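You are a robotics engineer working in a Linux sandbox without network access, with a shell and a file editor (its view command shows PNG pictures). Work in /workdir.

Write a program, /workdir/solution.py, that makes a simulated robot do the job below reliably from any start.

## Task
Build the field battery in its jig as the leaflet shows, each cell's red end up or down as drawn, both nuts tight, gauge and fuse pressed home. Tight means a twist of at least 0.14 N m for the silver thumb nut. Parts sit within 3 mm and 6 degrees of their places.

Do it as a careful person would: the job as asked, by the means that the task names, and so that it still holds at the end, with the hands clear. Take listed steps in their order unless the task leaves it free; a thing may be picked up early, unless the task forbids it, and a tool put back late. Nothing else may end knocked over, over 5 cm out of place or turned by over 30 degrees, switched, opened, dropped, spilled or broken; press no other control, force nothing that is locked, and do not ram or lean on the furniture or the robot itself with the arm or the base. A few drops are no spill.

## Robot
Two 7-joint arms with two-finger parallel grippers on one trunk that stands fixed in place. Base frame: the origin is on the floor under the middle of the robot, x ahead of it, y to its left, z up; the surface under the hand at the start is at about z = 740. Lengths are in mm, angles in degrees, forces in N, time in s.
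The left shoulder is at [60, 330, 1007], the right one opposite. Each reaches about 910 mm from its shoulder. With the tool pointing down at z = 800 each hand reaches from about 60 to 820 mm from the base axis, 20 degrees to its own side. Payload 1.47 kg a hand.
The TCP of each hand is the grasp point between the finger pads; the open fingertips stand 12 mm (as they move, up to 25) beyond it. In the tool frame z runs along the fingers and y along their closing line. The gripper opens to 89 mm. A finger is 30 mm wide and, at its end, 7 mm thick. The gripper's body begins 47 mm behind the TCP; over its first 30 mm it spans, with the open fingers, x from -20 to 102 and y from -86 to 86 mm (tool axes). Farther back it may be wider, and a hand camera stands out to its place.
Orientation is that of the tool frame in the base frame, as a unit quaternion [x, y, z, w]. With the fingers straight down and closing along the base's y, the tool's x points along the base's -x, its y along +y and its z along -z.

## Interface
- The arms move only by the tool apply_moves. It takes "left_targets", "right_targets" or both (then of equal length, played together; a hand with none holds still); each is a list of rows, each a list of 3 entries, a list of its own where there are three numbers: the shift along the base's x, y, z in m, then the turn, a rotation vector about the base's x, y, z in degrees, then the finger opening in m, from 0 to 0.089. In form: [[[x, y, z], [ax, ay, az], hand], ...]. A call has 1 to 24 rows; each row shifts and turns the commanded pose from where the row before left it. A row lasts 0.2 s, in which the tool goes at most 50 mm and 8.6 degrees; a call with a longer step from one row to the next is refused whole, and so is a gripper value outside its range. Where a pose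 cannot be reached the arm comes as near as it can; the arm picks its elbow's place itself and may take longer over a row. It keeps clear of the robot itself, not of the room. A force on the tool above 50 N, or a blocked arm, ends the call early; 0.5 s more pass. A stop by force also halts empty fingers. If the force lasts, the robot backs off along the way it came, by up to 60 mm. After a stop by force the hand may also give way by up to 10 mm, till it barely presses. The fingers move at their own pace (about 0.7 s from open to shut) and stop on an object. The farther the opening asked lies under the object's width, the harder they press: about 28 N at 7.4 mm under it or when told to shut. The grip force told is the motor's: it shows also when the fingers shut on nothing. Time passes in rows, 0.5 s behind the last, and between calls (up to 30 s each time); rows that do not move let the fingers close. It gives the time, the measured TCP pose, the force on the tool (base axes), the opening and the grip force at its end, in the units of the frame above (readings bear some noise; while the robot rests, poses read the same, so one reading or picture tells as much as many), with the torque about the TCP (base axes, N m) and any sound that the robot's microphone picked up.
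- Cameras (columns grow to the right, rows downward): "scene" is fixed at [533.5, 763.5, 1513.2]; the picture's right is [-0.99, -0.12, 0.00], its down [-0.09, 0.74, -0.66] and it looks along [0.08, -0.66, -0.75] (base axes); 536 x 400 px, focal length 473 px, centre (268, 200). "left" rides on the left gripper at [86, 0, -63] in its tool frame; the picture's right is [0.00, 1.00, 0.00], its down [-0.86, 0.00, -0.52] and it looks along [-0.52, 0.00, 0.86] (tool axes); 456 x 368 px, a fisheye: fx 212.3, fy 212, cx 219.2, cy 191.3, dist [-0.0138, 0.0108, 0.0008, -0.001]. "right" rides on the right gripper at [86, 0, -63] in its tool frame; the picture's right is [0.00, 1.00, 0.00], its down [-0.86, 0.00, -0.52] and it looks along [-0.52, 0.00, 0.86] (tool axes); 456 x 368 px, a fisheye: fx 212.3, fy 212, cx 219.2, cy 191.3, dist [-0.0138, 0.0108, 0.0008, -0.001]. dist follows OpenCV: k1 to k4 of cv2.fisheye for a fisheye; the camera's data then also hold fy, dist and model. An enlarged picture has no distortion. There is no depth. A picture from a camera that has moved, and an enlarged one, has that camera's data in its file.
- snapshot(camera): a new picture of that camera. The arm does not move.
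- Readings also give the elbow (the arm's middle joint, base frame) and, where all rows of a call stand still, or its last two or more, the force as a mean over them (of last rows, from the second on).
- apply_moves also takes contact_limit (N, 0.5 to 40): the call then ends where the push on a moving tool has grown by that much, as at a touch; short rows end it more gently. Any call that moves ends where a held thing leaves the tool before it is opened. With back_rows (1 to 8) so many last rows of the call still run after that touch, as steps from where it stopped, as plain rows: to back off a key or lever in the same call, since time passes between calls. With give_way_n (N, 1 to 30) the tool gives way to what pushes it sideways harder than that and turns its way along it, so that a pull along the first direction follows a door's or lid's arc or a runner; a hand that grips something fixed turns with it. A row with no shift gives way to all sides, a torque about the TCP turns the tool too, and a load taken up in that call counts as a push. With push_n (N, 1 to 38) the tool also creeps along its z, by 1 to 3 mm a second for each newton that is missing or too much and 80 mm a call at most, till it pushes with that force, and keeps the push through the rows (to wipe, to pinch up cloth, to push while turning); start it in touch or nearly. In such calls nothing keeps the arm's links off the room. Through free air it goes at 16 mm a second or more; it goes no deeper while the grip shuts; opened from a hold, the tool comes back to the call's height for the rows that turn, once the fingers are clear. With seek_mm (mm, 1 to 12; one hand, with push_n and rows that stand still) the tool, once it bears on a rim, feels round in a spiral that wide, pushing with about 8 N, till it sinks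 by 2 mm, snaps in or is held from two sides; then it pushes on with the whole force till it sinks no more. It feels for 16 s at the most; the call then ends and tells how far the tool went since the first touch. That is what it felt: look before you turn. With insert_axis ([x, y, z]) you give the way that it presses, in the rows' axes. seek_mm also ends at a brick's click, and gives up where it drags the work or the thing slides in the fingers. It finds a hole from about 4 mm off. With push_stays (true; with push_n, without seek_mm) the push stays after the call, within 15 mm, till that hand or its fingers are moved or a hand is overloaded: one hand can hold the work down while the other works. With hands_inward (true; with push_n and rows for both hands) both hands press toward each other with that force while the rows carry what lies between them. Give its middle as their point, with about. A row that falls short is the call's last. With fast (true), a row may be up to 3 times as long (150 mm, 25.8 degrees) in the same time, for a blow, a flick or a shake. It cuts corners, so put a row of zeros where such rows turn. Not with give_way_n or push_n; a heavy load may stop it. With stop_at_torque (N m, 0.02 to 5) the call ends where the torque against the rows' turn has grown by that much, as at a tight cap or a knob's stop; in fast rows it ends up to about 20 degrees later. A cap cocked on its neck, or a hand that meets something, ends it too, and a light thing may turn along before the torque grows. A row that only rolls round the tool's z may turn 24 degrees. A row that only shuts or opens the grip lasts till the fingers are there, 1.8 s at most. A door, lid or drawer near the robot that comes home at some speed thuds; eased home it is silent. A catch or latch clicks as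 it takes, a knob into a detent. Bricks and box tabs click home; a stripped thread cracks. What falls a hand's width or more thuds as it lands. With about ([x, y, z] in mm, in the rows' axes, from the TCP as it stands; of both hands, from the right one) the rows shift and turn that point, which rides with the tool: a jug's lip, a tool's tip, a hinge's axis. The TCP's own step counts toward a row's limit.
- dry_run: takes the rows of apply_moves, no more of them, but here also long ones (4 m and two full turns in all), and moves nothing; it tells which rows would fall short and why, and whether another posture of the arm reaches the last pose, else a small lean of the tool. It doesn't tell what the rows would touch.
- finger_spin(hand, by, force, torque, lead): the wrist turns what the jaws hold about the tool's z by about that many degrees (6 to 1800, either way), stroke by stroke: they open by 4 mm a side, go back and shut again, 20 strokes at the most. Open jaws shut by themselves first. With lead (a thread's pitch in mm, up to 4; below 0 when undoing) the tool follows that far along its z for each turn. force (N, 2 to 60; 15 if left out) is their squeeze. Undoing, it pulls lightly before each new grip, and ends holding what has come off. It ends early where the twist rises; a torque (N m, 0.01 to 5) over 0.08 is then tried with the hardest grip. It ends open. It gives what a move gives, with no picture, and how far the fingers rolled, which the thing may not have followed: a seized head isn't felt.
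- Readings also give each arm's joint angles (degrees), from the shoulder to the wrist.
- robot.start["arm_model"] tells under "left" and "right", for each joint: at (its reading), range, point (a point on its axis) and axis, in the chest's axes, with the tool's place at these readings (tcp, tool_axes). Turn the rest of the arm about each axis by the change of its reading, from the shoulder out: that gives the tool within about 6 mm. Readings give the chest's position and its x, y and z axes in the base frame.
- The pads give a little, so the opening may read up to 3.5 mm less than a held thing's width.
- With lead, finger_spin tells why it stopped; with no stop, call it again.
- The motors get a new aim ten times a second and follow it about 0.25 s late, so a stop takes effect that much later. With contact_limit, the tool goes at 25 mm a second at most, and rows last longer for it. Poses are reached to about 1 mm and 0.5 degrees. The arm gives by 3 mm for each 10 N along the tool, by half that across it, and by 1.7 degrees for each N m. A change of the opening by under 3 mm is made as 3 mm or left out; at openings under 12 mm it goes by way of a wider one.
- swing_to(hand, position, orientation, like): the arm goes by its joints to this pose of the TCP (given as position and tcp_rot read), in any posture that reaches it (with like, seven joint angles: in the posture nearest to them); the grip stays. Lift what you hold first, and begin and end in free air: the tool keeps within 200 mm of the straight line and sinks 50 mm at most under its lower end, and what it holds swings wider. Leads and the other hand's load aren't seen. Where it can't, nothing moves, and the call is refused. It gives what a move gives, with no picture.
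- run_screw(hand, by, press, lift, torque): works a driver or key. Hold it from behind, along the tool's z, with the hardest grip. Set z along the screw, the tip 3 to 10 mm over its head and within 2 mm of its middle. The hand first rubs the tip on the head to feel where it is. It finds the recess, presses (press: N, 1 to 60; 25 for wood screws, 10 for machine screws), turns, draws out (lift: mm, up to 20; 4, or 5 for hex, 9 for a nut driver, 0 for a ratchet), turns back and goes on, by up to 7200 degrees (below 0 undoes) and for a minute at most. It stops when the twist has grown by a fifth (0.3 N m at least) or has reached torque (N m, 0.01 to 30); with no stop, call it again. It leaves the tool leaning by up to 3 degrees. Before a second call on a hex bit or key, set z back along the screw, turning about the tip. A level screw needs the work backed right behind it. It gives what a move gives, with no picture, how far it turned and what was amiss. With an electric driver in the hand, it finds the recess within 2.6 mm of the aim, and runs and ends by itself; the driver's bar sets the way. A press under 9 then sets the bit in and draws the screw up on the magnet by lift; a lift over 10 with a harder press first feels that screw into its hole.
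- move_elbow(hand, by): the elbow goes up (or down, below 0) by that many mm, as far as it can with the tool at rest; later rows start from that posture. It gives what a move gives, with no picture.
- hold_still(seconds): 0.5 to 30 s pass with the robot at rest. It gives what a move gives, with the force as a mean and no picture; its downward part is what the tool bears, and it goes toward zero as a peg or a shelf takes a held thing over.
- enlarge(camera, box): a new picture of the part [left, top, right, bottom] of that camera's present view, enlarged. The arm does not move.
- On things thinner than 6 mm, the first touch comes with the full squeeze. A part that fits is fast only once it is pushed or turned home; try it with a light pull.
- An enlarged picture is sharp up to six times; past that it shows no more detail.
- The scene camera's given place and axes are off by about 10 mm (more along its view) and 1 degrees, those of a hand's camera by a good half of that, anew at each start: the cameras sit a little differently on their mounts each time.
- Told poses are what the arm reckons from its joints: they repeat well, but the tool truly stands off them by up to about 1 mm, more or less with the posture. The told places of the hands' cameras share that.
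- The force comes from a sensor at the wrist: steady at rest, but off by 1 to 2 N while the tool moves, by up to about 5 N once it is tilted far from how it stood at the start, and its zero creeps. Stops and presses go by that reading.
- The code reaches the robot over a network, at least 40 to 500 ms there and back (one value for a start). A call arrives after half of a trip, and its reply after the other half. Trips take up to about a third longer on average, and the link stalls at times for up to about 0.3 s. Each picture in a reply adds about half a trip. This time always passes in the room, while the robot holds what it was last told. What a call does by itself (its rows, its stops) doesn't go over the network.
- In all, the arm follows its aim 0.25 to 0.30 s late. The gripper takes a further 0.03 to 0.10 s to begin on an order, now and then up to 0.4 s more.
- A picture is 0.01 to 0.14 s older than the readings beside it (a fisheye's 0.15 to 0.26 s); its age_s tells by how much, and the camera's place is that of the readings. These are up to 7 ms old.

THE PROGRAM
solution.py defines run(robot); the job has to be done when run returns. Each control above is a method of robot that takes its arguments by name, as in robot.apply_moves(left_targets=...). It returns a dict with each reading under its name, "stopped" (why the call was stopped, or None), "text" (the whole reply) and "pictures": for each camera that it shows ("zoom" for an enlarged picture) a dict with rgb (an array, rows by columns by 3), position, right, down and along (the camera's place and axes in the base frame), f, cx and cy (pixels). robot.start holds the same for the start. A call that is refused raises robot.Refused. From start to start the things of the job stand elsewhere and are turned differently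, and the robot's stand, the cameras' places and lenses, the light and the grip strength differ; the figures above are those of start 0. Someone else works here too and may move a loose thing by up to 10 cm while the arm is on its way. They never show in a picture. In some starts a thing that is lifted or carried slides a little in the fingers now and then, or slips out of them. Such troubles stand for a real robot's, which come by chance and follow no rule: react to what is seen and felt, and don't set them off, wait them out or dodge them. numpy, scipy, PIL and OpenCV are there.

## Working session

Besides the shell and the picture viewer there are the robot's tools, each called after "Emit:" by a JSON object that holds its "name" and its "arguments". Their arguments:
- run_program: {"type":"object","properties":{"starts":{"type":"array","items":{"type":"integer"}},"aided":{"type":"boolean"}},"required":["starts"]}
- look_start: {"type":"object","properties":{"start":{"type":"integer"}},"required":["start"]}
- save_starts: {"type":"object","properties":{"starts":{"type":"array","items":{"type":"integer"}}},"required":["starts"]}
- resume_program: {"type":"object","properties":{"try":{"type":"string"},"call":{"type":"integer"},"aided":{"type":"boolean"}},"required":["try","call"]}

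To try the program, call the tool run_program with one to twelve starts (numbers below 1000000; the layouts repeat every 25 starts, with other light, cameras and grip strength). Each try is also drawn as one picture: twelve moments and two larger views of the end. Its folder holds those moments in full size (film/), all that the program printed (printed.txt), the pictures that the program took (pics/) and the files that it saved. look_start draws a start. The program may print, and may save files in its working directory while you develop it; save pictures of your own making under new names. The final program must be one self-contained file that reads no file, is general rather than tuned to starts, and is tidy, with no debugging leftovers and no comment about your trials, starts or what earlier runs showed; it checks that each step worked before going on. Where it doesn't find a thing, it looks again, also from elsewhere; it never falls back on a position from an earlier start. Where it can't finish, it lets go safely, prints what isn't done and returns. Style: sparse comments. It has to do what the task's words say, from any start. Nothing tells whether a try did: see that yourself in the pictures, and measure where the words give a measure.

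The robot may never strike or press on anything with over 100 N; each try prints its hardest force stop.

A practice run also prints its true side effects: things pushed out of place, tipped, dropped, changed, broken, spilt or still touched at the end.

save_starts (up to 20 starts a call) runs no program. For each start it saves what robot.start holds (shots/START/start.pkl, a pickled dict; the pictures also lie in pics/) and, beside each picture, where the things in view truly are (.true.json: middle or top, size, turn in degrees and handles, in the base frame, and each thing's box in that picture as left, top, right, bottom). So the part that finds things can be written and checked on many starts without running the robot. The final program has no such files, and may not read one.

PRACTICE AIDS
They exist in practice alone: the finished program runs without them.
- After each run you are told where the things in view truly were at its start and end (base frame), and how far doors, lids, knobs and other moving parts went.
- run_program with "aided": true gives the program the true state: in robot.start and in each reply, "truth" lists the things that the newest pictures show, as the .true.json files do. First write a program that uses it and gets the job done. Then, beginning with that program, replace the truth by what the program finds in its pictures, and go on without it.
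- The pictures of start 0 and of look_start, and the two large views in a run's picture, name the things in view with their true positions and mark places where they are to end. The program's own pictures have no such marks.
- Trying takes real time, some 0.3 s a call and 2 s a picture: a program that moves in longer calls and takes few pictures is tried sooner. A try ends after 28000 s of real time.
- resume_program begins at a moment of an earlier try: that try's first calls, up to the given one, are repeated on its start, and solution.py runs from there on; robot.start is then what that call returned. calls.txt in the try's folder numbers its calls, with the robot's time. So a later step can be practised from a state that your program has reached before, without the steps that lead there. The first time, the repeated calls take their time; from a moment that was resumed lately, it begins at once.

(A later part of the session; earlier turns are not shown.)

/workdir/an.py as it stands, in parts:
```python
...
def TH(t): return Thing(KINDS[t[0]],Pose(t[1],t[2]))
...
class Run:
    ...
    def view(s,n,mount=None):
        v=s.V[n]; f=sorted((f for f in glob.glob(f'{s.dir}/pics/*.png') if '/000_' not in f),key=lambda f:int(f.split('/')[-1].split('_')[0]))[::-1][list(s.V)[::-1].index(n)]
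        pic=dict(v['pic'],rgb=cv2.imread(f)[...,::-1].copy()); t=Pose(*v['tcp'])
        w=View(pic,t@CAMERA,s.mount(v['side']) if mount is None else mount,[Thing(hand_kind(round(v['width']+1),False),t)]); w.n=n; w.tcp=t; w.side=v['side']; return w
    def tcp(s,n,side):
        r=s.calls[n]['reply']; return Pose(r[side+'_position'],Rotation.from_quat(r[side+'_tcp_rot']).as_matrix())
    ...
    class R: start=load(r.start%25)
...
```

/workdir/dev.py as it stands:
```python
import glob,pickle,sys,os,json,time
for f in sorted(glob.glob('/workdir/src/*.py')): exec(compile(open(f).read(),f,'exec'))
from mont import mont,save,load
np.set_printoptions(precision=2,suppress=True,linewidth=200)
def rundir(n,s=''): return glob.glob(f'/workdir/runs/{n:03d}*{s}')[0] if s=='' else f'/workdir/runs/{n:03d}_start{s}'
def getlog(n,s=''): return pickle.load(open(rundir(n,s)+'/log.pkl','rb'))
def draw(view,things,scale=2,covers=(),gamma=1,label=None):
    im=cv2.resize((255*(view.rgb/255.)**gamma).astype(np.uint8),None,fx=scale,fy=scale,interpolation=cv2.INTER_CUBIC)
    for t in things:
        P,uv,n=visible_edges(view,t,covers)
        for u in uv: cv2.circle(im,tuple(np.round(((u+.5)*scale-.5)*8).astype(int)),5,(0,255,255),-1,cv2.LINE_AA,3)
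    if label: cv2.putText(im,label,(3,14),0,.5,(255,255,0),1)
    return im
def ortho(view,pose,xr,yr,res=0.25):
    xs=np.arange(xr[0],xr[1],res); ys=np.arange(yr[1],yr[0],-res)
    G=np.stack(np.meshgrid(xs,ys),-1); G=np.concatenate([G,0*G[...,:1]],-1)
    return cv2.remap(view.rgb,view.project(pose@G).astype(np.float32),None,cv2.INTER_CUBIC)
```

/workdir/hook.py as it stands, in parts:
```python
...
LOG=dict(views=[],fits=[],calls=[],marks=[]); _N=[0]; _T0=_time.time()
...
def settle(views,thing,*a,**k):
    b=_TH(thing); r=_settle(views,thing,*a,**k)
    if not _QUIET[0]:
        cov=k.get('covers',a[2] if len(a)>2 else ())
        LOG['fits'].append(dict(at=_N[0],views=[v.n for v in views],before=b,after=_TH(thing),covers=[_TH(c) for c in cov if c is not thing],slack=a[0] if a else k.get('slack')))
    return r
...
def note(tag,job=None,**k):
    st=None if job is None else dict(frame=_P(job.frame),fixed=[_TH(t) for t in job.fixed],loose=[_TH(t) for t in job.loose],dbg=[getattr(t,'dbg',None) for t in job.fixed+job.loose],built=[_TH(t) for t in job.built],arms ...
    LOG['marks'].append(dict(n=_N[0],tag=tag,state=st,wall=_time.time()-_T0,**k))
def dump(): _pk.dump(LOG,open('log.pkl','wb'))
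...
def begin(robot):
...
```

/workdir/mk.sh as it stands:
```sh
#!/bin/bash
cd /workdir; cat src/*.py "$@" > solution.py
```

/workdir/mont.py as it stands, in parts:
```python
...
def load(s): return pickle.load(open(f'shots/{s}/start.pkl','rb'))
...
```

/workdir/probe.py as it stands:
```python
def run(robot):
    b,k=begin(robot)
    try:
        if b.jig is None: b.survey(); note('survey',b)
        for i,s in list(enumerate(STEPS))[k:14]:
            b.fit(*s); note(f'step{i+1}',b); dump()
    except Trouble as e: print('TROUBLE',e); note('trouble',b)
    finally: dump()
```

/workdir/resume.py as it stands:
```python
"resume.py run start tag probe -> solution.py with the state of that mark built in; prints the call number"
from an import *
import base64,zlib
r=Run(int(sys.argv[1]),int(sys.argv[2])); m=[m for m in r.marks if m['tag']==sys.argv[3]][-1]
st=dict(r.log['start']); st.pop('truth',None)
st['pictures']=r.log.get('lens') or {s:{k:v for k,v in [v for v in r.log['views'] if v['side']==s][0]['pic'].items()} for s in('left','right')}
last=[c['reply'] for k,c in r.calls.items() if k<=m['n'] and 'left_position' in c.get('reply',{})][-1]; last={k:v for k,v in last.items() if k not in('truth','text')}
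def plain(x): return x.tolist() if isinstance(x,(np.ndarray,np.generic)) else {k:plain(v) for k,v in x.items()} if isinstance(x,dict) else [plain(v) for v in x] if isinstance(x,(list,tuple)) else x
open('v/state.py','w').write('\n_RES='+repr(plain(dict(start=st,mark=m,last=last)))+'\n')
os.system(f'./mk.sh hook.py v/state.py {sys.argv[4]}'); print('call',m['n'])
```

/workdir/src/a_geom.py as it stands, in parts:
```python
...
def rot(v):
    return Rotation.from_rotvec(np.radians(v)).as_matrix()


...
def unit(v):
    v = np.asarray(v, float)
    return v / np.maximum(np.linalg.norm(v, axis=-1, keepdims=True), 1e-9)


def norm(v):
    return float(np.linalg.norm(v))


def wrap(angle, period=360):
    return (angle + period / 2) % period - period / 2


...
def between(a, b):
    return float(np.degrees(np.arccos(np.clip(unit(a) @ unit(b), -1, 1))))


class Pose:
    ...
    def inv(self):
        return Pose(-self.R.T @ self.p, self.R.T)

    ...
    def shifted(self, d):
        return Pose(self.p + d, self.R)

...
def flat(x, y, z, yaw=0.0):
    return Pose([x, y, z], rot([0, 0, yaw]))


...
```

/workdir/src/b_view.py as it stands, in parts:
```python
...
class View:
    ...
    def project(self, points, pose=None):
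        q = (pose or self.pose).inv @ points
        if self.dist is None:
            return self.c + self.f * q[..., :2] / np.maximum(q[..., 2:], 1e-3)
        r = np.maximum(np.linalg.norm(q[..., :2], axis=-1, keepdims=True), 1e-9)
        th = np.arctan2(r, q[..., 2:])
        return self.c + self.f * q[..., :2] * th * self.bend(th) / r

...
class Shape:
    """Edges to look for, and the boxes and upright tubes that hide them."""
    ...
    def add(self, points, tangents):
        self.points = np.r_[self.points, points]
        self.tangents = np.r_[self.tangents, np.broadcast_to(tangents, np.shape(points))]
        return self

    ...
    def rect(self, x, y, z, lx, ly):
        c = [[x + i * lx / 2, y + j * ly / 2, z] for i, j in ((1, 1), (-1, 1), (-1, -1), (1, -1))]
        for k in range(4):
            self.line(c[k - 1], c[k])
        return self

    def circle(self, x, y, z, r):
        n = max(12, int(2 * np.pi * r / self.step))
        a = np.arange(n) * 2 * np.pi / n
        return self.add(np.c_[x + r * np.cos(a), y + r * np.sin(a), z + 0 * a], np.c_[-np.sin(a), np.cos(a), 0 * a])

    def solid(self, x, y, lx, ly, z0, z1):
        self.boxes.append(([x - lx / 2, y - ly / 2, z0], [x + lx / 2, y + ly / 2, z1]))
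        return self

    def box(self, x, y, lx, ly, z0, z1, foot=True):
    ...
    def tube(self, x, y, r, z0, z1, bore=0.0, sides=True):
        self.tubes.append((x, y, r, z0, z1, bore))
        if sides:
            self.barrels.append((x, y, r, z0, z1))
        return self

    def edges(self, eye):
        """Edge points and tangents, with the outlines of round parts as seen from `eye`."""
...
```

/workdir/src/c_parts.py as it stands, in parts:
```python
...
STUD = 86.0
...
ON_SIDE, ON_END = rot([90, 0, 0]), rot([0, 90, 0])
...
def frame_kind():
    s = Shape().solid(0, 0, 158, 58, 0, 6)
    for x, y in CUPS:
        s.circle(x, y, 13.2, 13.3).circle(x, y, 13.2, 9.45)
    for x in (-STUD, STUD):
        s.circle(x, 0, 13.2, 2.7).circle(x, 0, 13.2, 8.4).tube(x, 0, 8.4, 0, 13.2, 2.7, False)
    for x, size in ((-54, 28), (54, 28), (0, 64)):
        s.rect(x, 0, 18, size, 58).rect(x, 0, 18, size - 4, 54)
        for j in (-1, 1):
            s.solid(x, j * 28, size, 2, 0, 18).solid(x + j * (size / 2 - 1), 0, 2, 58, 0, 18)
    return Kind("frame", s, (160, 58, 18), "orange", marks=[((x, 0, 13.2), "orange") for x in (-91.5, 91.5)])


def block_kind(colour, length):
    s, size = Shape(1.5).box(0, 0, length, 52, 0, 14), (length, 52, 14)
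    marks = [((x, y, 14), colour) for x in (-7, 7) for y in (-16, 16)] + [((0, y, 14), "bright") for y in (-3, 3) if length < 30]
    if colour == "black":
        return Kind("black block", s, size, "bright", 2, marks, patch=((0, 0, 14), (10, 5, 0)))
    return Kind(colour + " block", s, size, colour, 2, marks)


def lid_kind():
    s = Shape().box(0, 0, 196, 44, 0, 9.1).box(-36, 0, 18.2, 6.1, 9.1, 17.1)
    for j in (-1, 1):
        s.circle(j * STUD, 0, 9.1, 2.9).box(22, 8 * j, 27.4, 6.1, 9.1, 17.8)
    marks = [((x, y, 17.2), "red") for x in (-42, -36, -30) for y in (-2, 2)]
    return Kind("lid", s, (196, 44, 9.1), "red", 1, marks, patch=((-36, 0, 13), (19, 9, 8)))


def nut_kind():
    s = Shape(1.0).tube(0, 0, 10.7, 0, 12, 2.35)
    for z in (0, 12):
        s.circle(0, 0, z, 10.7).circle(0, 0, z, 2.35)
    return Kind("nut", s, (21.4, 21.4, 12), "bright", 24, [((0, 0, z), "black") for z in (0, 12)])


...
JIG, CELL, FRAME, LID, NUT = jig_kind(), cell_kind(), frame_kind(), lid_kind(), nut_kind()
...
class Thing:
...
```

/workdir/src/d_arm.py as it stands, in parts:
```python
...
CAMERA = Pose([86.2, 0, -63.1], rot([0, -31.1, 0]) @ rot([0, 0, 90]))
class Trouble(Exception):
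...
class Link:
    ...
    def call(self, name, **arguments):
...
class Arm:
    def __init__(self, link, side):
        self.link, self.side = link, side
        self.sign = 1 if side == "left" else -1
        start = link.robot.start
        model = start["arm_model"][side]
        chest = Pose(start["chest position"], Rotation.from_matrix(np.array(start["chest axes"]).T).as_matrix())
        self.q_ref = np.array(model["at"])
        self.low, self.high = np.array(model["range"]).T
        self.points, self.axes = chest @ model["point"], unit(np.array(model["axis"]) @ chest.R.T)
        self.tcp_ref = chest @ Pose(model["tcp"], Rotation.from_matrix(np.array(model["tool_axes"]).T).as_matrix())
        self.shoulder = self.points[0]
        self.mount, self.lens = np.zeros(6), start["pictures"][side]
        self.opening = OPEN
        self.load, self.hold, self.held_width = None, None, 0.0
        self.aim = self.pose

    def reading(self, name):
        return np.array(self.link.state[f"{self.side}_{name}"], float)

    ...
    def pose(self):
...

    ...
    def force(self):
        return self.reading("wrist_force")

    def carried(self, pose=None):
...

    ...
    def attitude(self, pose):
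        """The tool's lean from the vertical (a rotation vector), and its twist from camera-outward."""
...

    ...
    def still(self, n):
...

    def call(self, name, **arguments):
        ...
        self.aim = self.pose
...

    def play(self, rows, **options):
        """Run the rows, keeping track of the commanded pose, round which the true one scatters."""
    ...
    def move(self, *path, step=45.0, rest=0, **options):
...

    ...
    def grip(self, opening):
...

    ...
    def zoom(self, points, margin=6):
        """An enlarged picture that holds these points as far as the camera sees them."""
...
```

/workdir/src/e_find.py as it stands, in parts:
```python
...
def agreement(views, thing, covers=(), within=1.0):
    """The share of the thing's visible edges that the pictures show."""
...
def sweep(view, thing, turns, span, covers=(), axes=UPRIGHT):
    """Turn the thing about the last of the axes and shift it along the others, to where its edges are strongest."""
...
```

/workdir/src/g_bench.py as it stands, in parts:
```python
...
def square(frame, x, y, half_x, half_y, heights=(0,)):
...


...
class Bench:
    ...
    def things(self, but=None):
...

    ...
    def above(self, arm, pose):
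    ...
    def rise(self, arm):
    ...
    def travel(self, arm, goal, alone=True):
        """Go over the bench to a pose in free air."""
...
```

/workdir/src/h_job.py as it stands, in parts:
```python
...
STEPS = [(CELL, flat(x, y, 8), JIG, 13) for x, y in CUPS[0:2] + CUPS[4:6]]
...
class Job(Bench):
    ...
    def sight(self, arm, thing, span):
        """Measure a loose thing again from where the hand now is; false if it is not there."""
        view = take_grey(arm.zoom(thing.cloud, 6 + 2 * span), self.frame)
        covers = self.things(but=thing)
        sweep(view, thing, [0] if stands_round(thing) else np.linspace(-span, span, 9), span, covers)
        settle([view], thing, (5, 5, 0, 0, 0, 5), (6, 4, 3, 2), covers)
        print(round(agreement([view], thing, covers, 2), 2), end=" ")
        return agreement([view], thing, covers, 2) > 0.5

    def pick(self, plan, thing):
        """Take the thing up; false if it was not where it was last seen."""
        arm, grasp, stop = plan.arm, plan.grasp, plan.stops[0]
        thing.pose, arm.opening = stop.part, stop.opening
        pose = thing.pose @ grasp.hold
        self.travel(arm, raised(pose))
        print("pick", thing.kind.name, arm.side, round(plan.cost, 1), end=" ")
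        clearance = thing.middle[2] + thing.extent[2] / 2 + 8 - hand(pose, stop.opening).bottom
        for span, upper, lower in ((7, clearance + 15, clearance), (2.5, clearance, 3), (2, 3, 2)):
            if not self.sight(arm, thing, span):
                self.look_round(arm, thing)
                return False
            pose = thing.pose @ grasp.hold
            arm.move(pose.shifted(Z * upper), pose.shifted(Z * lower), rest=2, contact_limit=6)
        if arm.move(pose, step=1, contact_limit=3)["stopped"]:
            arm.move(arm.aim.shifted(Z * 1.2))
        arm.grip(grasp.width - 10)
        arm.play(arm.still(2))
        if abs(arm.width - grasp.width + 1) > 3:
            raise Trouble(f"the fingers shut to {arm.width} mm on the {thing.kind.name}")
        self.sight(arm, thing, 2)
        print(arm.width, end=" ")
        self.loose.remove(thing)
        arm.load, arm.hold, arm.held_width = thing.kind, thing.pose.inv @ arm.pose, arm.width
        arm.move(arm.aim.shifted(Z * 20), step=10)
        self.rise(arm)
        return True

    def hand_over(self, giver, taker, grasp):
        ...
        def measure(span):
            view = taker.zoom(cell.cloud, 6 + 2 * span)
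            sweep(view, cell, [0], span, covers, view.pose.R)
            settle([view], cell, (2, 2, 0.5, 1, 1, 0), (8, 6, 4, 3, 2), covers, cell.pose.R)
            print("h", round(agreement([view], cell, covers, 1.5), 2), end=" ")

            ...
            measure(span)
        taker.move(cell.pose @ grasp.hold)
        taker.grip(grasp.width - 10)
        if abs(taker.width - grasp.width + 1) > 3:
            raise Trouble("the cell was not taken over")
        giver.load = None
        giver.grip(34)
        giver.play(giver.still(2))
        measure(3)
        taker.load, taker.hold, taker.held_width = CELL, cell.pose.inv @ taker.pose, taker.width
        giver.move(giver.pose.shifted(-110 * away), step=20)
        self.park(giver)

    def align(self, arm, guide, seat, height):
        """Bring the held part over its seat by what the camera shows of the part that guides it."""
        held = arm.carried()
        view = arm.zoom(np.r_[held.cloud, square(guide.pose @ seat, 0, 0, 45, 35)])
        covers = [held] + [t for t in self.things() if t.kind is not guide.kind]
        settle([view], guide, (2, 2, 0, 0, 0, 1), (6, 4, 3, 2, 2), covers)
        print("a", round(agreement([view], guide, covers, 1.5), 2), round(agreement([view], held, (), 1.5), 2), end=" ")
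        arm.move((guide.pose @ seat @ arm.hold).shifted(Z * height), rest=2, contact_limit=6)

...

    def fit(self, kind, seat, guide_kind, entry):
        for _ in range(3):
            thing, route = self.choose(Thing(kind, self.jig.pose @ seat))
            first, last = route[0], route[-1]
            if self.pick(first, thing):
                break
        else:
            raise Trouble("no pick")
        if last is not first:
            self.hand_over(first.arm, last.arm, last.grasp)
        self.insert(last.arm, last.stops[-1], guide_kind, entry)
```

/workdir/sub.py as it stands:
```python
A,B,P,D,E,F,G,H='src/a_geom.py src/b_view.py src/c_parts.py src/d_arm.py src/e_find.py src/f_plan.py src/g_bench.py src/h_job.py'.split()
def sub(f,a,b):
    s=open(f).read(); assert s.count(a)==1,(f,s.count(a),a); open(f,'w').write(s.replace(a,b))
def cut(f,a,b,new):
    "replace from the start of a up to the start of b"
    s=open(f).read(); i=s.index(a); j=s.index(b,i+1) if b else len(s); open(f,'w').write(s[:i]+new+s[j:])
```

View /workdir/v/z.png

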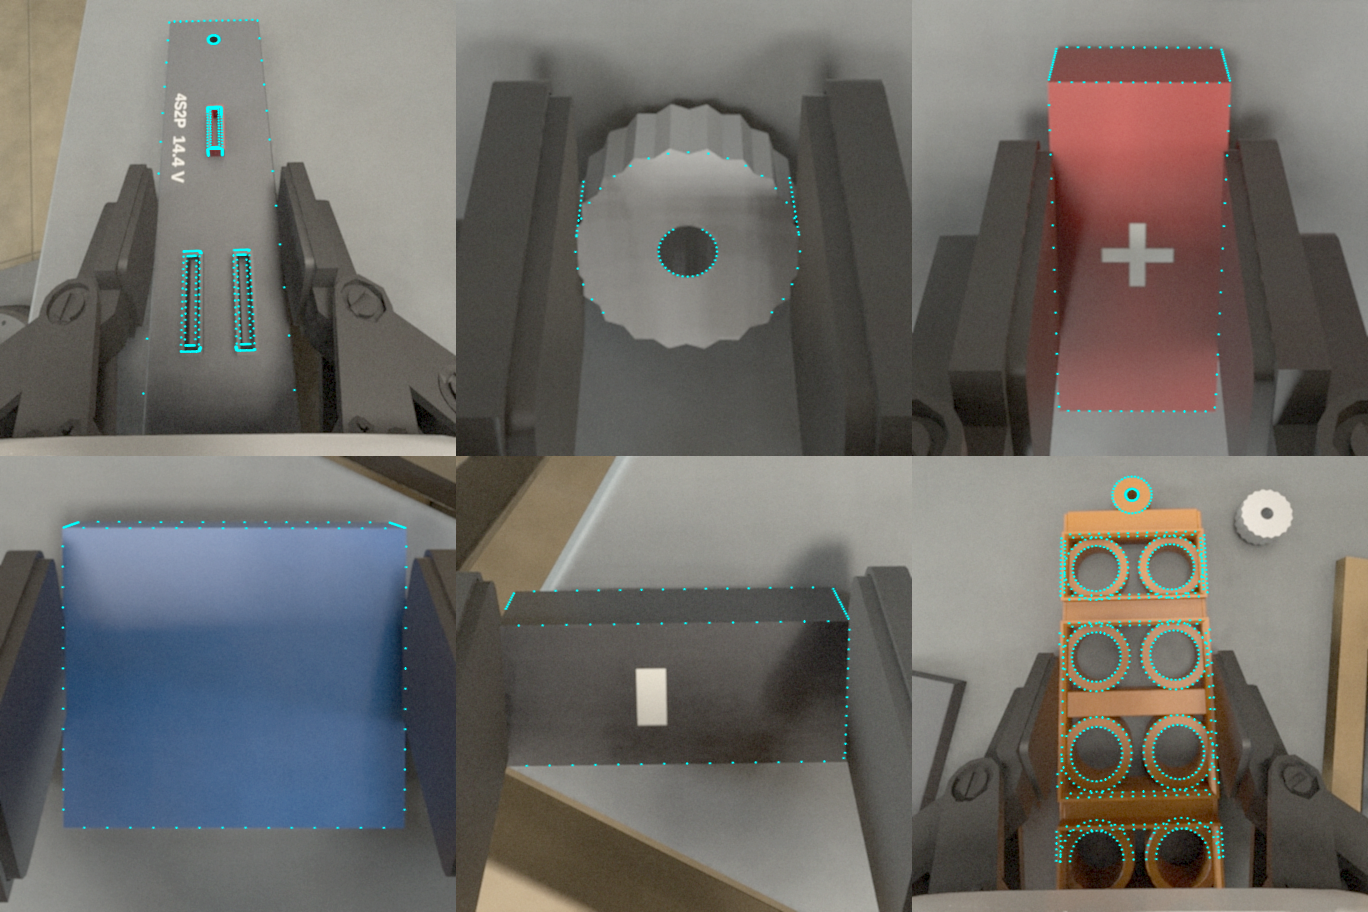

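```bash
cd /workdir && python - <<'EOF'
from sub import *
sub(P,'s.circle(x, y, 13.2, 13.3).circle(x, y, 13.2, 9.45)','s.circle(x, y, 13.2, 13.2).circle(x, y, 13.2, 9.6)')
sub(P,'''((-54, 28), (54, 28), (0, 64)):
        s.rect(x, 0, 18, size, 58).rect(x, 0, 18, size - 4, 54)
        for j in (-1, 1):
            s.solid(x, j * 28, size, 2, 0, 18).solid(x + j * (size / 2 - 1), 0, 2, 58, 0, 18)''','''((-54, 27), (54, 27), (0, 63)):
        s.rect(x, 0, 17.2, size, 58).rect(x, 0, 17.2, size - 3, 55)
        for j in (-1, 1):
            s.solid(x, j * 28.25, size, 1.5, 0, 17.2).solid(x + j * (size / 2 - 0.75), 0, 1.5, 58, 0, 17.2)''')
sub(P,'(160, 58, 18), "orange"','(160, 58, 17.2), "orange"')
sub(P,'''.box(0, 0, 196, 44, 0, 9.1).box(-36, 0, 18.2, 6.1, 9.1, 17.1)''','''.box(0, 0, 196, 44, 0, 9.1).box(-36, 0, 18, 5.6, 9.1, 17).rect(-36, 0, 17, 16, 3.2)''')
sub(P,'''s.circle(j * STUD, 0, 9.1, 2.9).box(22, 8 * j, 27.4, 6.1, 9.1, 17.8)''','''s.circle(j * STUD, 0, 9.1, 2.8).box(22, 8 * j, 26.5, 5.3, 9.1, 17.3).rect(22, 8 * j, 17.3, 23.8, 3)''')
sub(P,'''    s = Shape(1.0).tube(0, 0, 10.7, 0, 12, 2.35)
    for z in (0, 12):
        s.circle(0, 0, z, 10.7).circle(0, 0, z, 2.35)''','''    s = Shape(1.0).tube(0, 0, 10.7, 0, 12, 2.8)
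    for z in (0, 12):
        s.circle(0, 0, z, 10.7).add(*Shape(0.3).circle(0, 0, z, 2.8).edges(Z))''')
sub(P,'Shape(1.5).box(0, 0, length, 52, 0, 14)','Shape(1.5).box(0, 0, length + 0.1, 52.1, 0.3, 13.8)')
EOF
cat > t.py <<'EOF'
from an import *
rows=[]
for s in (0,20):
  r=Run(12,s); J=TH(r.marks[0]['state']['fixed'][0])
  for i in range(min(8,len(r.marks)-1)):
    F=[f for f in r.fits if r.marks[i]['n']<f['at']<=r.marks[i+1]['n']]
    fc=[f for f in F if f['after'][0]=='cell'][-1]; fj=[f for f in F if f['after'][0]=='jig']
    vg=r.view(fc['views'][0]); cov=[TH(c) for c in fc['covers']]; c=TH(fc['after'])
    if i>=6: c.pose=c.pose.shifted(-vg.tcp.R[:,1]*(vg.tcp.inv@c.middle)[1]); settle([vg],c,(2,2,2,1,1,1),(8,6,4,3,2),cov)
    else: settle([vg],c,(5,5,0,0,0,0),(6,4,3,2),cov)
    rel=vg.tcp.inv@c.pose; end=r.view([n for n in r.V if n<=r.marks[i+1]['n']][-1]); seat=STEPS[i][1]; tip=[0,0,0 if i<4 else 65]
    out=f'{s} {i} y={(rel@CELL.middle)[1]:.2f} '
    for f in fj:
        v=r.view(f['views'][0]); cov=[TH(x) for x in f['covers']]; cov[0].pose=v.tcp@rel
        h=settle([v],Thing(CELL,v.tcp@rel),(2,2,.3,.3,.3,2),(6,4,3,2,2),(),v.tcp.R@ON_SIDE)
        d=h.pose@tip-v.tcp@rel@tip; out+=f' slip{(d@flat(0,0,0,v.tcp.yaw).R).round(1)}'
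    for hh,sl in((rel,(2,2,0,0,0,1)),(rel,(2,2,2,.2,.2,1)),(v.tcp.inv@h.pose,(2,2,2,.2,.2,1))):
        j=settle([v],Thing(JIG,TH(fj[0]['after']).pose),sl,(6,4,3,2,2),cov); e=(end.tcp@hh@tip-j.pose@seat@tip)@flat(0,0,0,v.tcp.yaw).R; out+=f' {e.round(1)}'; rows.append(e)
    print(out)
rows=np.array(rows).reshape(-1,3,3); print(np.median(rows,0),rows.std(0))
EOF
python t.py
```

```text
0 0 y=0.35  slip[1.  0.1 0.9] slip[1.  0.2 1. ] [ 3.1  1.5 -1.1] [ 3.2  1.5 -0.7] [4.2 1.7 0.3]
0 1 y=0.43  slip[0.9 0.3 0.8] slip[-0.   0.2  0.7] [ 0.4 -0.1 -0.7] [ 0.1 -0.1 -1.4] [ 0.1  0.2 -0.7]
0 2 y=0.45  slip[0.6 0.3 0.5] slip[0.6 0.3 0.5] [ 0.3  0.3 -0.2] [0.5 0.5 0.7] [1.1 0.8 1.3]
0 3 y=0.33  slip[ 1.3 -0.2  1.3] slip[ 0.7 -0.1  1.2] [-0.3 -0.3 -1.1] [-0.6 -0.3 -1.7] [ 0.1 -0.4 -0.5]
0 4 y=0.25  slip[ 0.3 -0.2  0.9] slip[ 0.5 -0.2  1.5] [0.5 0.2 0.6] [0.5 0.2 1. ] [ 1.  -0.   2.6]
0 5 y=0.06  slip[-1.8  0.1 -2.2] slip[-1.7 -0.2 -1.4] [ 0.5  0.4 -0.7] [ 0.5  0.4 -0.5] [-1.2  0.2 -1.9]
0 6 y=-0.77  slip[-0.   0.3 -1.1] slip[ 0.3  0.1 -1. ] [2.6 0.  1.4] [2.9 0.1 2.2] [3.2 0.1 1.1]
0 7 y=-0.12  slip[-0.2  0.2  0. ] slip[1.5 0.5 1.2] [ 2.5 -1.7  2.1] [ 2.3 -1.5  1.8] [ 3.9 -1.   3. ]
20 0 y=-0.48  slip[ 0.5 -0.5  1.9] slip[ 0.6 -0.5  1.9] [ 0.3  0.1 -0.7] [ 0.4 -0.   0.2] [ 1.  -0.6  2.1]
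20 1 y=-0.11  slip[0.4 0.2 1. ] slip[0.7 0.  1.2] [ 0.   0.3 -0.3] [-0.1  0.3 -1.3] [ 0.6  0.3 -0.1]
20 2 y=-0.26  slip[ 0.4 -0.3  2.1] slip[ 0.4 -0.2  1.9] [ 1.2  0.2 -0.3] [1.4 0.3 0.1] [1.8 0.1 2. ]
20 3 y=-0.20  slip[ 0.5 -0.1  1.3] slip[ 0.8 -0.2  1.4] [ 0.8 -0.1 -0.4] [ 0.6 -0.  -0.9] [ 1.5 -0.3  0.5]
20 4 y=-0.40  slip[ 0.4 -0.3  0.8] slip[ 0.4 -0.2  0.9] [-0.1 -0.4  0.4] [ 0.2 -0.5  1.4] [ 0.6 -0.7  2.3]
20 5 y=-0.26  slip[ 0.3 -0.2  0.1] slip[ 0.4 -0.4  0.3] [ 0.6 -0.5  0.5] [ 0.6 -0.4  0.3] [ 0.9 -0.8  0.6]
[[ 0.47  0.03 -0.34]
 [ 0.52  0.01  0.11]
 [ 0.98  0.05  0.85]] [[1.05 0.67 0.9 ]
 [1.1  0.64 1.18]
 [1.44 0.68 1.36]]
```

```bash
cd /workdir && python - <<'EOF'
from sub import *
sub(D,'''        return self.reading("wrist_force")
''','''        return self.reading("mean force" if self.side + "_mean force" in self.link.state else "wrist_force")
''')
cut(H,'    def align(','    def fit(','''    def check_hold(self, arm, view):
        """Measure the held part anew if the picture shows that it has slid in the fingers."""
        was, now, plane = arm.carried(), arm.carried(), arm.pose.R @ ON_SIDE
        if agreement([view], now, (), 2) < 0.8 * arm.held_fit:
            sweep(view, now, np.linspace(-12, 12, 13), 8, (), plane)
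        settle([view], now, (4, 4, 0.2, 0.2, 0.2, 4), (6, 4, 3, 2, 2), (), plane)
        moved = np.linalg.norm(view.project(now.cloud) - view.project(was.cloud), axis=1).max()
        moved *= norm(view.pose.p - was.middle) / view.f[0]
        print(f"m{moved:.1f}/{agreement([view], was, (), 2):.2f}/{agreement([view], now, (), 2):.2f}", end=" ")
        if moved > 0.6 and agreement([view], now, (), 2) > agreement([view], was, (), 2) + 0.1:
            print("SLID", end=" ")
            arm.hold = now.pose.inv @ arm.pose

    def align(self, arm, guide, seat):
        """Measure the held part and the part that guides it in one picture."""
        wide = arm.load.size[0] > 100
        view = arm.zoom(np.r_[arm.carried().cloud, guide.cloud if wide else square(guide.pose @ seat, 0, 0, 45, 35)])
        self.check_hold(arm, view)
        covers = [arm.carried()] + [t for t in self.things() if t.kind is not guide.kind]
        settle([view], guide, (2, 2, 1, 0.1, 0.1, 1) if wide else (2, 2, 0, 0, 0, 1), (6, 4, 3, 2, 2), covers)
        print("a", round(agreement([view], guide, covers, 1.5), 2), end=" ")

    def over_studs(self, arm, home):
        """Feel a long part onto the studs, one end after the other, from its pose on their tips."""
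        far = np.sign((home.inv @ (arm.pose @ CAMERA.p))[0])

        def pose(a, b):
            a, b = np.add(a, X * far * STUD), np.add(b, -X * far * STUD)
            turn = unit(np.cross(X * far, a - b)) * between(X * far, a - b)
            return home @ Pose(a, rot(turn)) @ Pose(-X * far * STUD) @ arm.hold

        def sinks(up, down):
            arm.move(up, step=3, rest=3)
            free = arm.force
            arm.move(down, step=1.5, rest=4)
            print(f"tap{(arm.force - free).round(1)}", end="")
            if arm.force[2] - free[2] < 0.8:
                return True
            arm.move(up, step=3, rest=2)
            self.check_hold(arm, arm.zoom(arm.carried().cloud))
            return False

        rings = [(0, 0)] + [(rot([0, 0, 360 * i / n]) @ X * r)[:2] for r, n in ((0.9, 6), (1.8, 12)) for i in range(n)]
        for x, y in rings:
            if sinks(pose([x, y, 2.5], [x, y, 9]), pose([x, y, -3], [x, y, 3.5])):
                for swing in (0, 0.8, -0.8, 1.6, -1.6, 2.4, -2.4):
                    if sinks(pose([x, y, -3], [x, y + swing, 2.5]), pose([x, y, -3], [x, y + swing, -3])):
                        return
        raise Trouble(f"the {arm.load.name} does not go over the studs")

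    def insert(self, arm, stop, guide_kind, entry):
        guide = Thing(guide_kind, next(t.pose for t in self.things() if t.kind is guide_kind))
        seat = guide.pose.inv @ stop.part

        def over(height):
            return (guide.pose @ seat @ arm.hold).shifted(Z * height)

        if arm.load.size[0] > 100:
            aside = -75 * self.frame.R[:, 1] - 35 * unit(over(0).R[:, 0] * [1, 1, 0])
            self.travel(arm, self.above(arm, over(entry + 20).shifted(aside)))
            self.align(arm, guide, seat)
            arm.move(over(entry + 20))
            self.over_studs(arm, (guide.pose @ seat).shifted(Z * entry))
        else:
            self.travel(arm, self.above(arm, over(entry + 20)))
            for height in (entry + 5, entry + 3):
                self.align(arm, guide, seat)
                arm.move(over(height + 10), over(height), rest=2, contact_limit=6) if height > entry + 3 else arm.move(over(height))
            arm.move(over(entry - 4), step=1, contact_limit=3)
            print("in", round(arm.pose.p[2] - over(0).p[2], 1), end=" ")
            if arm.load is NUT:
                arm.zoom(np.r_[arm.carried().cloud, square(guide.pose @ seat, 0, 0, 45, 35)])
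                raise Trouble("nut")
            if arm.pose.p[2] - over(0).p[2] > entry - 2.5:
                arm.play(arm.still(2), push_n=8, seek_mm=3, insert_axis=[0, 0, -1])
                print("SEEK", (arm.pose.p - over(0).p).round(1), end=" ")
        home = over(0)
        if arm.pose.p[2] - home.p[2] > 4:
            arm.move(arm.aim.shifted(Z * (home.p[2] + 3 - arm.pose.p[2])), step=2.5, contact_limit=6)
        arm.move(arm.aim.shifted(-5 * Z), step=1, contact_limit=4)
        print("end", round(arm.pose.p[2] - home.p[2], 1), arm.force)
        arm.zoom(np.r_[arm.carried().cloud, square(guide.pose @ seat, 0, 0, 45, 35)])
        self.built.append(Thing(arm.load, stop.part))
        arm.load = None
        arm.grip(stop.opening)
        self.rise(arm)

''')
sub(H,'''        self.sight(arm, thing, 2)
        print(arm.width, end=" ")''','''        arm.held_fit = self.sight(arm, thing, 2)
        print(arm.width, end=" ")''')
sub(H,'''        return agreement([view], thing, covers, 2) > 0.5''','''        return agreement([view], thing, covers, 2)''')
sub(H,'if not self.sight(arm, thing, span):','if self.sight(arm, thing, span) < 0.5:')
sub(H,'''            print("h", round(agreement([view], cell, covers, 1.5), 2), end=" ")''','''            print("h", round(agreement([view], cell, covers, 2), 2), end=" ")
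            return agreement([view], cell, covers, 2)''')
sub(H,'        measure(3)\n','        taker.held_fit = measure(3)\n')
sub(D,'self.load, self.hold, self.held_width = None, None, 0.0','self.load, self.hold, self.held_width, self.held_fit = None, None, 0.0, 0.0')
EOF
python resume.py 12 0 step8 probe.py && python -c "import solution"
```

```text
call 273
```

Emit:
{"name": "resume_program", "arguments": {"try": "012_start0", "call": 273, "aided": true}}

```text
start 0: the program ran to its end; ended at 839 s after 182 calls; force stops 0; side effects: pack nut1 is still touched; picture: runs/014_start0/film.png
truly, at the start (base frame, mm): lithium cell middle [728.0, 320.0, 772.0], turned -81.0 degrees; lithium cell middle [597.0, 223.0, 772.0], turned -92.0 degrees; lithium cell middle [616.0, 334.0, 778.0], turned -103.0 degrees; lithium cell middle [635.0, 460.0, 772.0], turned 95.0 degrees; lithium cell middle [745.0, 393.0, 772.0], turned 82.0 degrees; lithium cell middle [704.0, 415.0, 772.0], turned 4.0 degrees; lithium cell middle [864.0, 378.0, 772.0], turned 31.0 degrees; lithium cell middle [644.0, 279.0, 778.0], turned -103.0 degrees; orange frame middle [573.0, 91.0, 749.0], turned 88.0 degrees; red contact block middle [580.0, -56.0, 747.0], turned -78.0 degrees; blue contact block middle [560.0, -175.0, 747.0], turned -167.0 degrees; black contact block middle [386.0, -144.0, 747.0], turned 109.0 degrees; pack lid middle [478.0, 65.0, 749.0], turned -104.0 degrees; silver thumb nut middle [657.0, 218.0, 746.0], turned 39.0 degrees; silver thumb nut middle [604.0, 417.0, 746.0], turned -116.0 degrees; pack fuse middle [494.0, -72.0, 743.0], turned -104.0 degrees
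truly, at the end (base frame, mm): lithium cell middle [719.0, 59.0, 780.0], turned -127.0 degrees; lithium cell middle [734.0, 129.0, 780.0], turned -119.0 degrees; lithium cell middle [727.0, 93.0, 780.0], turned -178.0 degrees; lithium cell middle [689.0, 66.0, 780.0], turned 66.0 degrees; lithium cell middle [704.0, 136.0, 780.0], turned 67.0 degrees; lithium cell middle [711.0, 23.0, 780.0], turned 96.0 degrees; lithium cell middle [680.0, 30.0, 780.0], turned -133.0 degrees; lithium cell middle [696.0, 101.0, 780.0], turned -103.0 degrees; orange frame middle [708.0, 79.0, 809.0], turned 77.0 degrees; red contact block middle [720.0, 132.0, 820.0], turned -103.0 degrees; blue contact block middle [708.0, 79.0, 820.0], turned -103.0 degrees; black contact block middle [696.0, 27.0, 820.0], turned 77.0 degrees; pack lid middle [708.0, 79.0, 836.0], turned -103.0 degrees; silver thumb nut middle [657.0, 218.0, 746.0], turned 39.0 degrees; silver thumb nut middle [726.0, 163.0, 850.0], turned -130.0 degrees; pack fuse middle [494.0, -72.0, 743.0], turned -104.0 degrees
pick frame right 3.9 0.96 0.42 pick frame right 4.3 0.95 0.96 0.97 0.97 58.0 m1.1/0.96/0.97 a 0.88 tap[-0.2  0.   0.1]tap[-0.6  0.4  1.7]m1.0/0.97/0.97 tap[-1.   0.2  1.9]m0.8/0.97/0.97 tap[-0.2 -0.2 -0. ]end -0.7 [ 0.9 -0.1  1.5]
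pick red block left 4.9 0.96 0.86 0.72 0.67 22.8 m0.7/0.68/0.84 SLID a 0.66 m0.2/0.80/0.82 a 0.73 in 1.1 end 0.8 [-0.4 -0.6  0.4]
pick blue block left 6.1 0.98 0.95 0.97 0.86 58.8 m0.1/0.87/0.87 a 0.83 m0.1/0.95/0.91 a 0.86 in 0.8 end 0.8 [-0.3 -0.4  0.4]
pick black block right 6.1 0.94 0.87 0.9 0.94 52.0 m0.3/0.92/0.91 a 0.92 m0.3/0.93/0.92 a 0.89 in 1.2 end -0.5 [0.5 0.1 0.8]
pick lid left 7.1 0.87 0.86 0.9 0.87 44.0 m0.7/0.95/0.95 a 0.84 tap[-0.2 -0.3  0.1]tap[-2.  -0.   2.9]m0.4/0.90/0.92 tap[ 0.2 -0.5  3.5]m0.5/0.91/0.94 tap[-0.6 -0.3  0.9]m1.3/0.91/0.94 tap[-0.3  0.2  3.1]m1.0/0.92/0.94 tap[-0.   0.4  0. ]end 0.5 [-0.9  0.   2.5]
pick nut left 3.3 0.89 0.69 0.69 0.72 21.6 m0.5/0.80/0.84 a 0.8 m0.6/0.86/0.88 a 0.81 in 8.3 TROUBLE nut
```

```bash
cd /workdir && cat > probe2.py <<'EOF'
def run(robot):
    b,k=begin(robot); a=b.arms[1]
    def say(t,r=None):
        print(t,a.pose.p.round(1),'F',a.force.round(1),'M',a.reading('moment'),'w',a.width,'g',a.reading('grasp_force'),r and r['stopped'],r and r.get('sound'))
    try:
        print(a.attitude(a.pose))
        r=a.move(a.aim.shifted(-10*Z),step=1,contact_limit=4); say('down',r)
        a.load=None
        for i in range(4):
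            r=a.call('finger_spin',by=360,force=15,torque=0.2,lead=0.8); say('spin',r)
            print([l for l in r['text'].split('\n') if not l.startswith(('left_','right','chest'))])
            a.zoom(square(a.pose,0,0,25,25,(0,30)))
        note('spun',b)
    except Trouble as e: print('TROUBLE',e); note('trouble',b)
    finally: dump()
EOF
python resume.py 14 0 trouble probe2.py
```

```text
call 455
```

Emit:
{"name": "resume_program", "arguments": {"try": "014_start0", "call": 455}}

```text
start 0: the program ran to its end; ended at 875 s after 9 calls; force stops 0; side effects: pack nut1 is still touched; picture: runs/015_start0/film.png
truly, at the start (base frame, mm): lithium cell middle [728.0, 320.0, 772.0], turned -81.0 degrees; lithium cell middle [597.0, 223.0, 772.0], turned -92.0 degrees; lithium cell middle [616.0, 334.0, 778.0], turned -103.0 degrees; lithium cell middle [635.0, 460.0, 772.0], turned 95.0 degrees; lithium cell middle [745.0, 393.0, 772.0], turned 82.0 degrees; lithium cell middle [704.0, 415.0, 772.0], turned 4.0 degrees; lithium cell middle [864.0, 378.0, 772.0], turned 31.0 degrees; lithium cell middle [644.0, 279.0, 778.0], turned -103.0 degrees; orange frame middle [573.0, 91.0, 749.0], turned 88.0 degrees; red contact block middle [580.0, -56.0, 747.0], turned -78.0 degrees; blue contact block middle [560.0, -175.0, 747.0], turned -167.0 degrees; black contact block middle [386.0, -144.0, 747.0], turned 109.0 degrees; pack lid middle [478.0, 65.0, 749.0], turned -104.0 degrees; silver thumb nut middle [657.0, 218.0, 746.0], turned 39.0 degrees; silver thumb nut middle [604.0, 417.0, 746.0], turned -116.0 degrees; pack fuse middle [494.0, -72.0, 743.0], turned -104.0 degrees
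truly, at the end (base frame, mm): lithium cell middle [718.0, 59.0, 780.0], turned -127.0 degrees; lithium cell middle [734.0, 129.0, 780.0], turned -119.0 degrees; lithium cell middle [726.0, 94.0, 780.0], turned -178.0 degrees; lithium cell middle [688.0, 66.0, 780.0], turned 66.0 degrees; lithium cell middle [704.0, 136.0, 780.0], turned 67.0 degrees; lithium cell middle [710.0, 24.0, 780.0], turned 95.0 degrees; lithium cell middle [680.0, 30.0, 780.0], turned -134.0 degrees; lithium cell middle [696.0, 101.0, 780.0], turned -103.0 degrees; orange frame middle [707.0, 80.0, 809.0], turned 77.0 degrees; red contact block middle [719.0, 133.0, 820.0], turned -103.0 degrees; blue contact block middle [707.0, 80.0, 820.0], turned -103.0 degrees; black contact block middle [695.0, 28.0, 820.0], turned 77.0 degrees; pack lid middle [707.0, 80.0, 836.0], turned -103.0 degrees; silver thumb nut middle [657.0, 218.0, 746.0], turned 39.0 degrees; silver thumb nut middle [726.0, 164.0, 847.0], turned -2.0 degrees; pack fuse middle [494.0, -72.0, 743.0], turned -104.0 degrees
(array([ -2.09199291, -10.04421333,   0.        ]), 2.100259433908718)
down [724.8 163.3 873.7] F [-0.2 -0.6  0.1] M [ 0.14 -0.02  0.01] w 21.6 g 26.2 stopped in row 7 (left hand): the force on the tool changed by as much as was asked; the commanded pose now lies on the row's line, as far along as the tool got None
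spin [721.2 161.3 878.7] F [-1.5 -1.8  2.9] M [0.09 0.   0.01] w 0.0 g 22.3 the grip shut on nothing None
['t: 868.1', 'fingers rolled: 232.0', 'strokes: 3', 'stopped: the grip shut on nothing']
spin [721.2 161.1 878.8] F [-0.3 -0.4  0.1] M [ 0.1  -0.02  0.01] w 0.0 g 22.9 the jaws are shut, and hold nothing None
['t: 870.4', 'fingers rolled: 0.0', 'strokes: 0', 'stopped: the jaws are shut, and hold nothing']
spin [721.2 161.1 878.8] F [-0.3 -0.5  0.1] M [ 0.1  -0.02  0.01] w 0.0 g 22.5 the jaws are shut, and hold nothing None
['t: 872.8', 'fingers rolled: 0.0', 'strokes: 0', 'stopped: the jaws are shut, and hold nothing']
spin [721.3 161.1 878.8] F [-0.3 -0.5  0.1] M [ 0.09 -0.02  0.01] w 0.0 g 22.6 the jaws are shut, and hold nothing None
['t: 875.1', 'fingers rolled: 0.0', 'strokes: 0', 'stopped: the jaws are shut, and hold nothing']
```

```bash
cd /workdir && cat > probe2.py <<'EOF'
def run(robot):
    b,k=begin(robot); a=b.arms[1]
    def tw(): return round(float(a.reading('moment')[2]+np.cross(a.pose.p-c,a.force)[2]/1000),2)
    def tr():
        v=a.zoom(square(Pose(c),0,0,20,20,(0,12))); T=[t for t in LOG['calls'][-1]['reply']['truth'] if 'nut' in t['name'] and t['centre'][2]>800]
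        return [(t['centre'],t['yaw'],t['foot_top_z']) for t in T]
    try:
        r=a.move(a.aim.shifted(-10*Z),step=1,contact_limit=4)
        c=a.carried().middle; a.load=None; base=a.aim; print(c,tr())
        def at(t,dz): return Pose(c+Z*dz,rot([0,0,t]))@Pose(-c)@base
        a.grip(30); dz=0; at_t=0
        for i in range(22):
            a.move(*[at(t,dz) for t in np.linspace(at_t,60,8)]); a.grip(17.5); a.play(a.still(2)); f0=a.force.round(1); t0=tw(); g=a.reading('grasp_force')
            r=a.move(*[at(t,dz-0.27*(60-t)/120) for t in np.linspace(60,-60,16)],rest=2,stop_at_torque=0.12)
            at_t=wrap(a.pose.yaw-base.yaw); dz-=0.27*(60-at_t)/120
            print(i,g,f0,t0,'>',round(at_t),a.force.round(1),tw(),(r['stopped'] or '')[:150],r.get('sound') or '',end=' ')
            a.grip(30); print(tr() if i%3==0 or r['stopped'] else '')
            if r['stopped']:
                stops=locals().get('stops',0)+1
                if stops>2: break
        note('spun',b)
    except Trouble as e: print('TROUBLE',e); note('trouble',b)
    finally: dump()
EOF
python resume.py 14 0 trouble probe2.py
```

```text
call 455
```

Emit:
{"name": "resume_program", "arguments": {"try": "014_start0", "call": 455, "aided": true}}

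```text
start 0: the program ran to its end; ended at 1123 s after 121 calls; force stops 0; side effects: none; picture: runs/016_start0/film.png
truly, at the start (base frame, mm): lithium cell middle [728.0, 320.0, 772.0], turned -81.0 degrees; lithium cell middle [597.0, 223.0, 772.0], turned -92.0 degrees; lithium cell middle [616.0, 334.0, 778.0], turned -103.0 degrees; lithium cell middle [635.0, 460.0, 772.0], turned 95.0 degrees; lithium cell middle [745.0, 393.0, 772.0], turned 82.0 degrees; lithium cell middle [704.0, 415.0, 772.0], turned 4.0 degrees; lithium cell middle [864.0, 378.0, 772.0], turned 31.0 degrees; lithium cell middle [644.0, 279.0, 778.0], turned -103.0 degrees; orange frame middle [573.0, 91.0, 749.0], turned 88.0 degrees; red contact block middle [580.0, -56.0, 747.0], turned -78.0 degrees; blue contact block middle [560.0, -175.0, 747.0], turned -167.0 degrees; black contact block middle [386.0, -144.0, 747.0], turned 109.0 degrees; pack lid middle [478.0, 65.0, 749.0], turned -104.0 degrees; silver thumb nut middle [657.0, 218.0, 746.0], turned 39.0 degrees; silver thumb nut middle [604.0, 417.0, 746.0], turned -116.0 degrees; pack fuse middle [494.0, -72.0, 743.0], turned -104.0 degrees
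truly, at the end (base frame, mm): lithium cell middle [718.0, 59.0, 780.0], turned -127.0 degrees; lithium cell middle [734.0, 129.0, 780.0], turned -119.0 degrees; lithium cell middle [688.0, 66.0, 780.0], turned 66.0 degrees; lithium cell middle [704.0, 136.0, 780.0], turned 67.0 degrees; lithium cell middle [710.0, 24.0, 780.0], turned 96.0 degrees; lithium cell middle [680.0, 30.0, 780.0], turned -133.0 degrees; lithium cell middle [696.0, 101.0, 780.0], turned -103.0 degrees; orange frame middle [707.0, 80.0, 809.0], turned 77.0 degrees; red contact block middle [719.0, 133.0, 820.0], turned -103.0 degrees; blue contact block middle [708.0, 80.0, 820.0], turned -103.0 degrees; black contact block middle [696.0, 28.0, 820.0], turned 77.0 degrees; pack lid middle [707.0, 80.0, 841.0], turned -103.0 degrees; silver thumb nut middle [657.0, 218.0, 746.0], turned 39.0 degrees; silver thumb nut middle [726.0, 164.0, 842.0], turned 157.0 degrees; pack fuse middle [494.0, -72.0, 743.0], turned -104.0 degrees; charge gauge module middle [470.0, -168.0, 749.0], turned -44.0 degrees
[726.01022957 162.98381578 847.97429611] [([726.0, 163.0, 848.0], -129.0, [842.0, 854.0])]
0 10.7 [ 0.1 -0.3 -0.2] 0.01 > -60 [-0.1 -0.6 -0.1] 0.0   [([726.0, 163.0, 847.0], 110.0, [841.0, 853.0])]
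1 13.4 [-0.2 -0.6 -0.2] 0.0 > -60 [-0.2 -1.7 -0.1] -0.01   
2 13.8 [-0.2 -0.6 -0.1] 0.0 > -60 [-2.3 -2.3  0.2] 0.01   
3 13.7 [-0.3 -0.6 -0.2] -0.01 > -60 [-2.2 -2.3  0.4] 0.02   [([725.0, 164.0, 847.0], 119.0, [841.0, 853.0])]
4 10.0 [-0.5 -0.4  0. ] 0.0 > -60 [-1.9 -2.5  0.1] 0.0   
5 13.4 [-0.4 -0.5 -0.6] 0.0 > -60 [-0.3 -2.  -0.2] -0.01   
6 13.4 [-0.2 -0.5 -0.3] 0.01 > -60 [-2.  -2.8  0.3] 0.02   [([726.0, 164.0, 846.0], 121.0, [840.0, 852.0])]
7 11.2 [-0.2 -0.5 -0.2] 0.0 > -60 [-2.  -2.8  0.1] 0.02   
8 14.2 [-0.2 -0.4 -0.3] -0.01 > -60 [-2.2 -1.2 -0.4] -0.01   
9 13.2 [-0.2 -0.5 -0.2] 0.0 > -60 [-0.7 -0.8 -0.3] -0.02   [([726.0, 164.0, 845.0], 132.0, [839.0, 851.0])]
10 13.8 [-0.4 -0.6 -0.2] -0.01 > -60 [-2.7 -0.7  0.3] -0.02   
11 9.4 [ 0.4 -2.2 -0.3] -0.01 > -60 [-2.2 -2.1  0. ] 0.01   
12 13.5 [-0.2 -0.5 -0.2] -0.01 > -60 [-0.7 -2.6 -0.3] -0.01   [([726.0, 164.0, 844.0], 143.0, [838.0, 850.0])]
13 13.4 [-0.2 -0.3 -0.6] 0.0 > -60 [-1.6 -1.6 -0.2] 0.0   
14 13.3 [-0.4 -0.3  2.1] 0.01 > -60 [-2.2 -1.   2.6] 0.02   
15 10.1 [-0.1 -0.7 -0.4] 0.01 > -60 [-1.  -2.9 -0.2] -0.01   [([726.0, 164.0, 843.0], 144.0, [837.0, 849.0])]
16 13.5 [ 0.1 -0.4 -0.2] 0.01 > -60 [-2.8 -2.5 -0.2] 0.02   
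17 13.7 [-0.5 -0.3 -0.2] -0.01 > -60 [-1.9 -3.  -0.2] 0.03   
18 10.8 [-0.3 -0.4 -0.2] 0.0 > -60 [-1.   1.1  0.1] 0.02   [([726.0, 163.0, 843.0], 146.0, [837.0, 849.0])]
19 13.9 [-0.3 -0.5 -0.4] 0.0 > -60 [-0.6 -0.7  0. ] -0.02   
20 13.4 [-0.4 -0.3 -0.3] -0.01 > -60 [-1.6 -0.8 -0.2] -0.01   
21 13.8 [ 1.  -2.4 -0.3] 0.02 > -60 [-1.4 -1.1 -0.1] 0.01   [([726.0, 164.0, 842.0], 157.0, [836.0, 848.0])]
```

```bash
cd /workdir && cat > t.py <<'EOF'
from an import *
r=Run(16,0)
for n in list(r.V)[::2]:
    print(n,[(t['name'][-4:],t['centre'],t['foot_top_z'],t['tilt'],t.get('size')) for t in r.calls[n]['reply']['truth'] if 'lid' in t['name']])
im=cv2.imread(r.dir+'/film.png'); print(im.shape); cv2.imwrite('v/z.png',im[-im.shape[0]*2//5:])
EOF
python t.py
```

```text
457 [(' lid', [708.0, 79.0, 836.0], [827.0, 845.0], 0, [196.0, 44.0, 18.0])]
480 [(' lid', [707.0, 79.0, 836.0], [827.0, 845.0], 0, [196.0, 44.0, 18.0])]
512 [(' lid', [707.0, 80.0, 836.0], [827.0, 845.0], 0, [196.0, 44.0, 18.0])]
544 [(' lid', [707.0, 80.0, 836.0], [827.0, 845.0], 0, [196.0, 44.0, 18.0])]
576 [(' lid', [707.0, 80.0, 841.0], [825.0, 857.0], 4, [196.0, 44.0, 18.0])]
(1000, 1280, 3)
```

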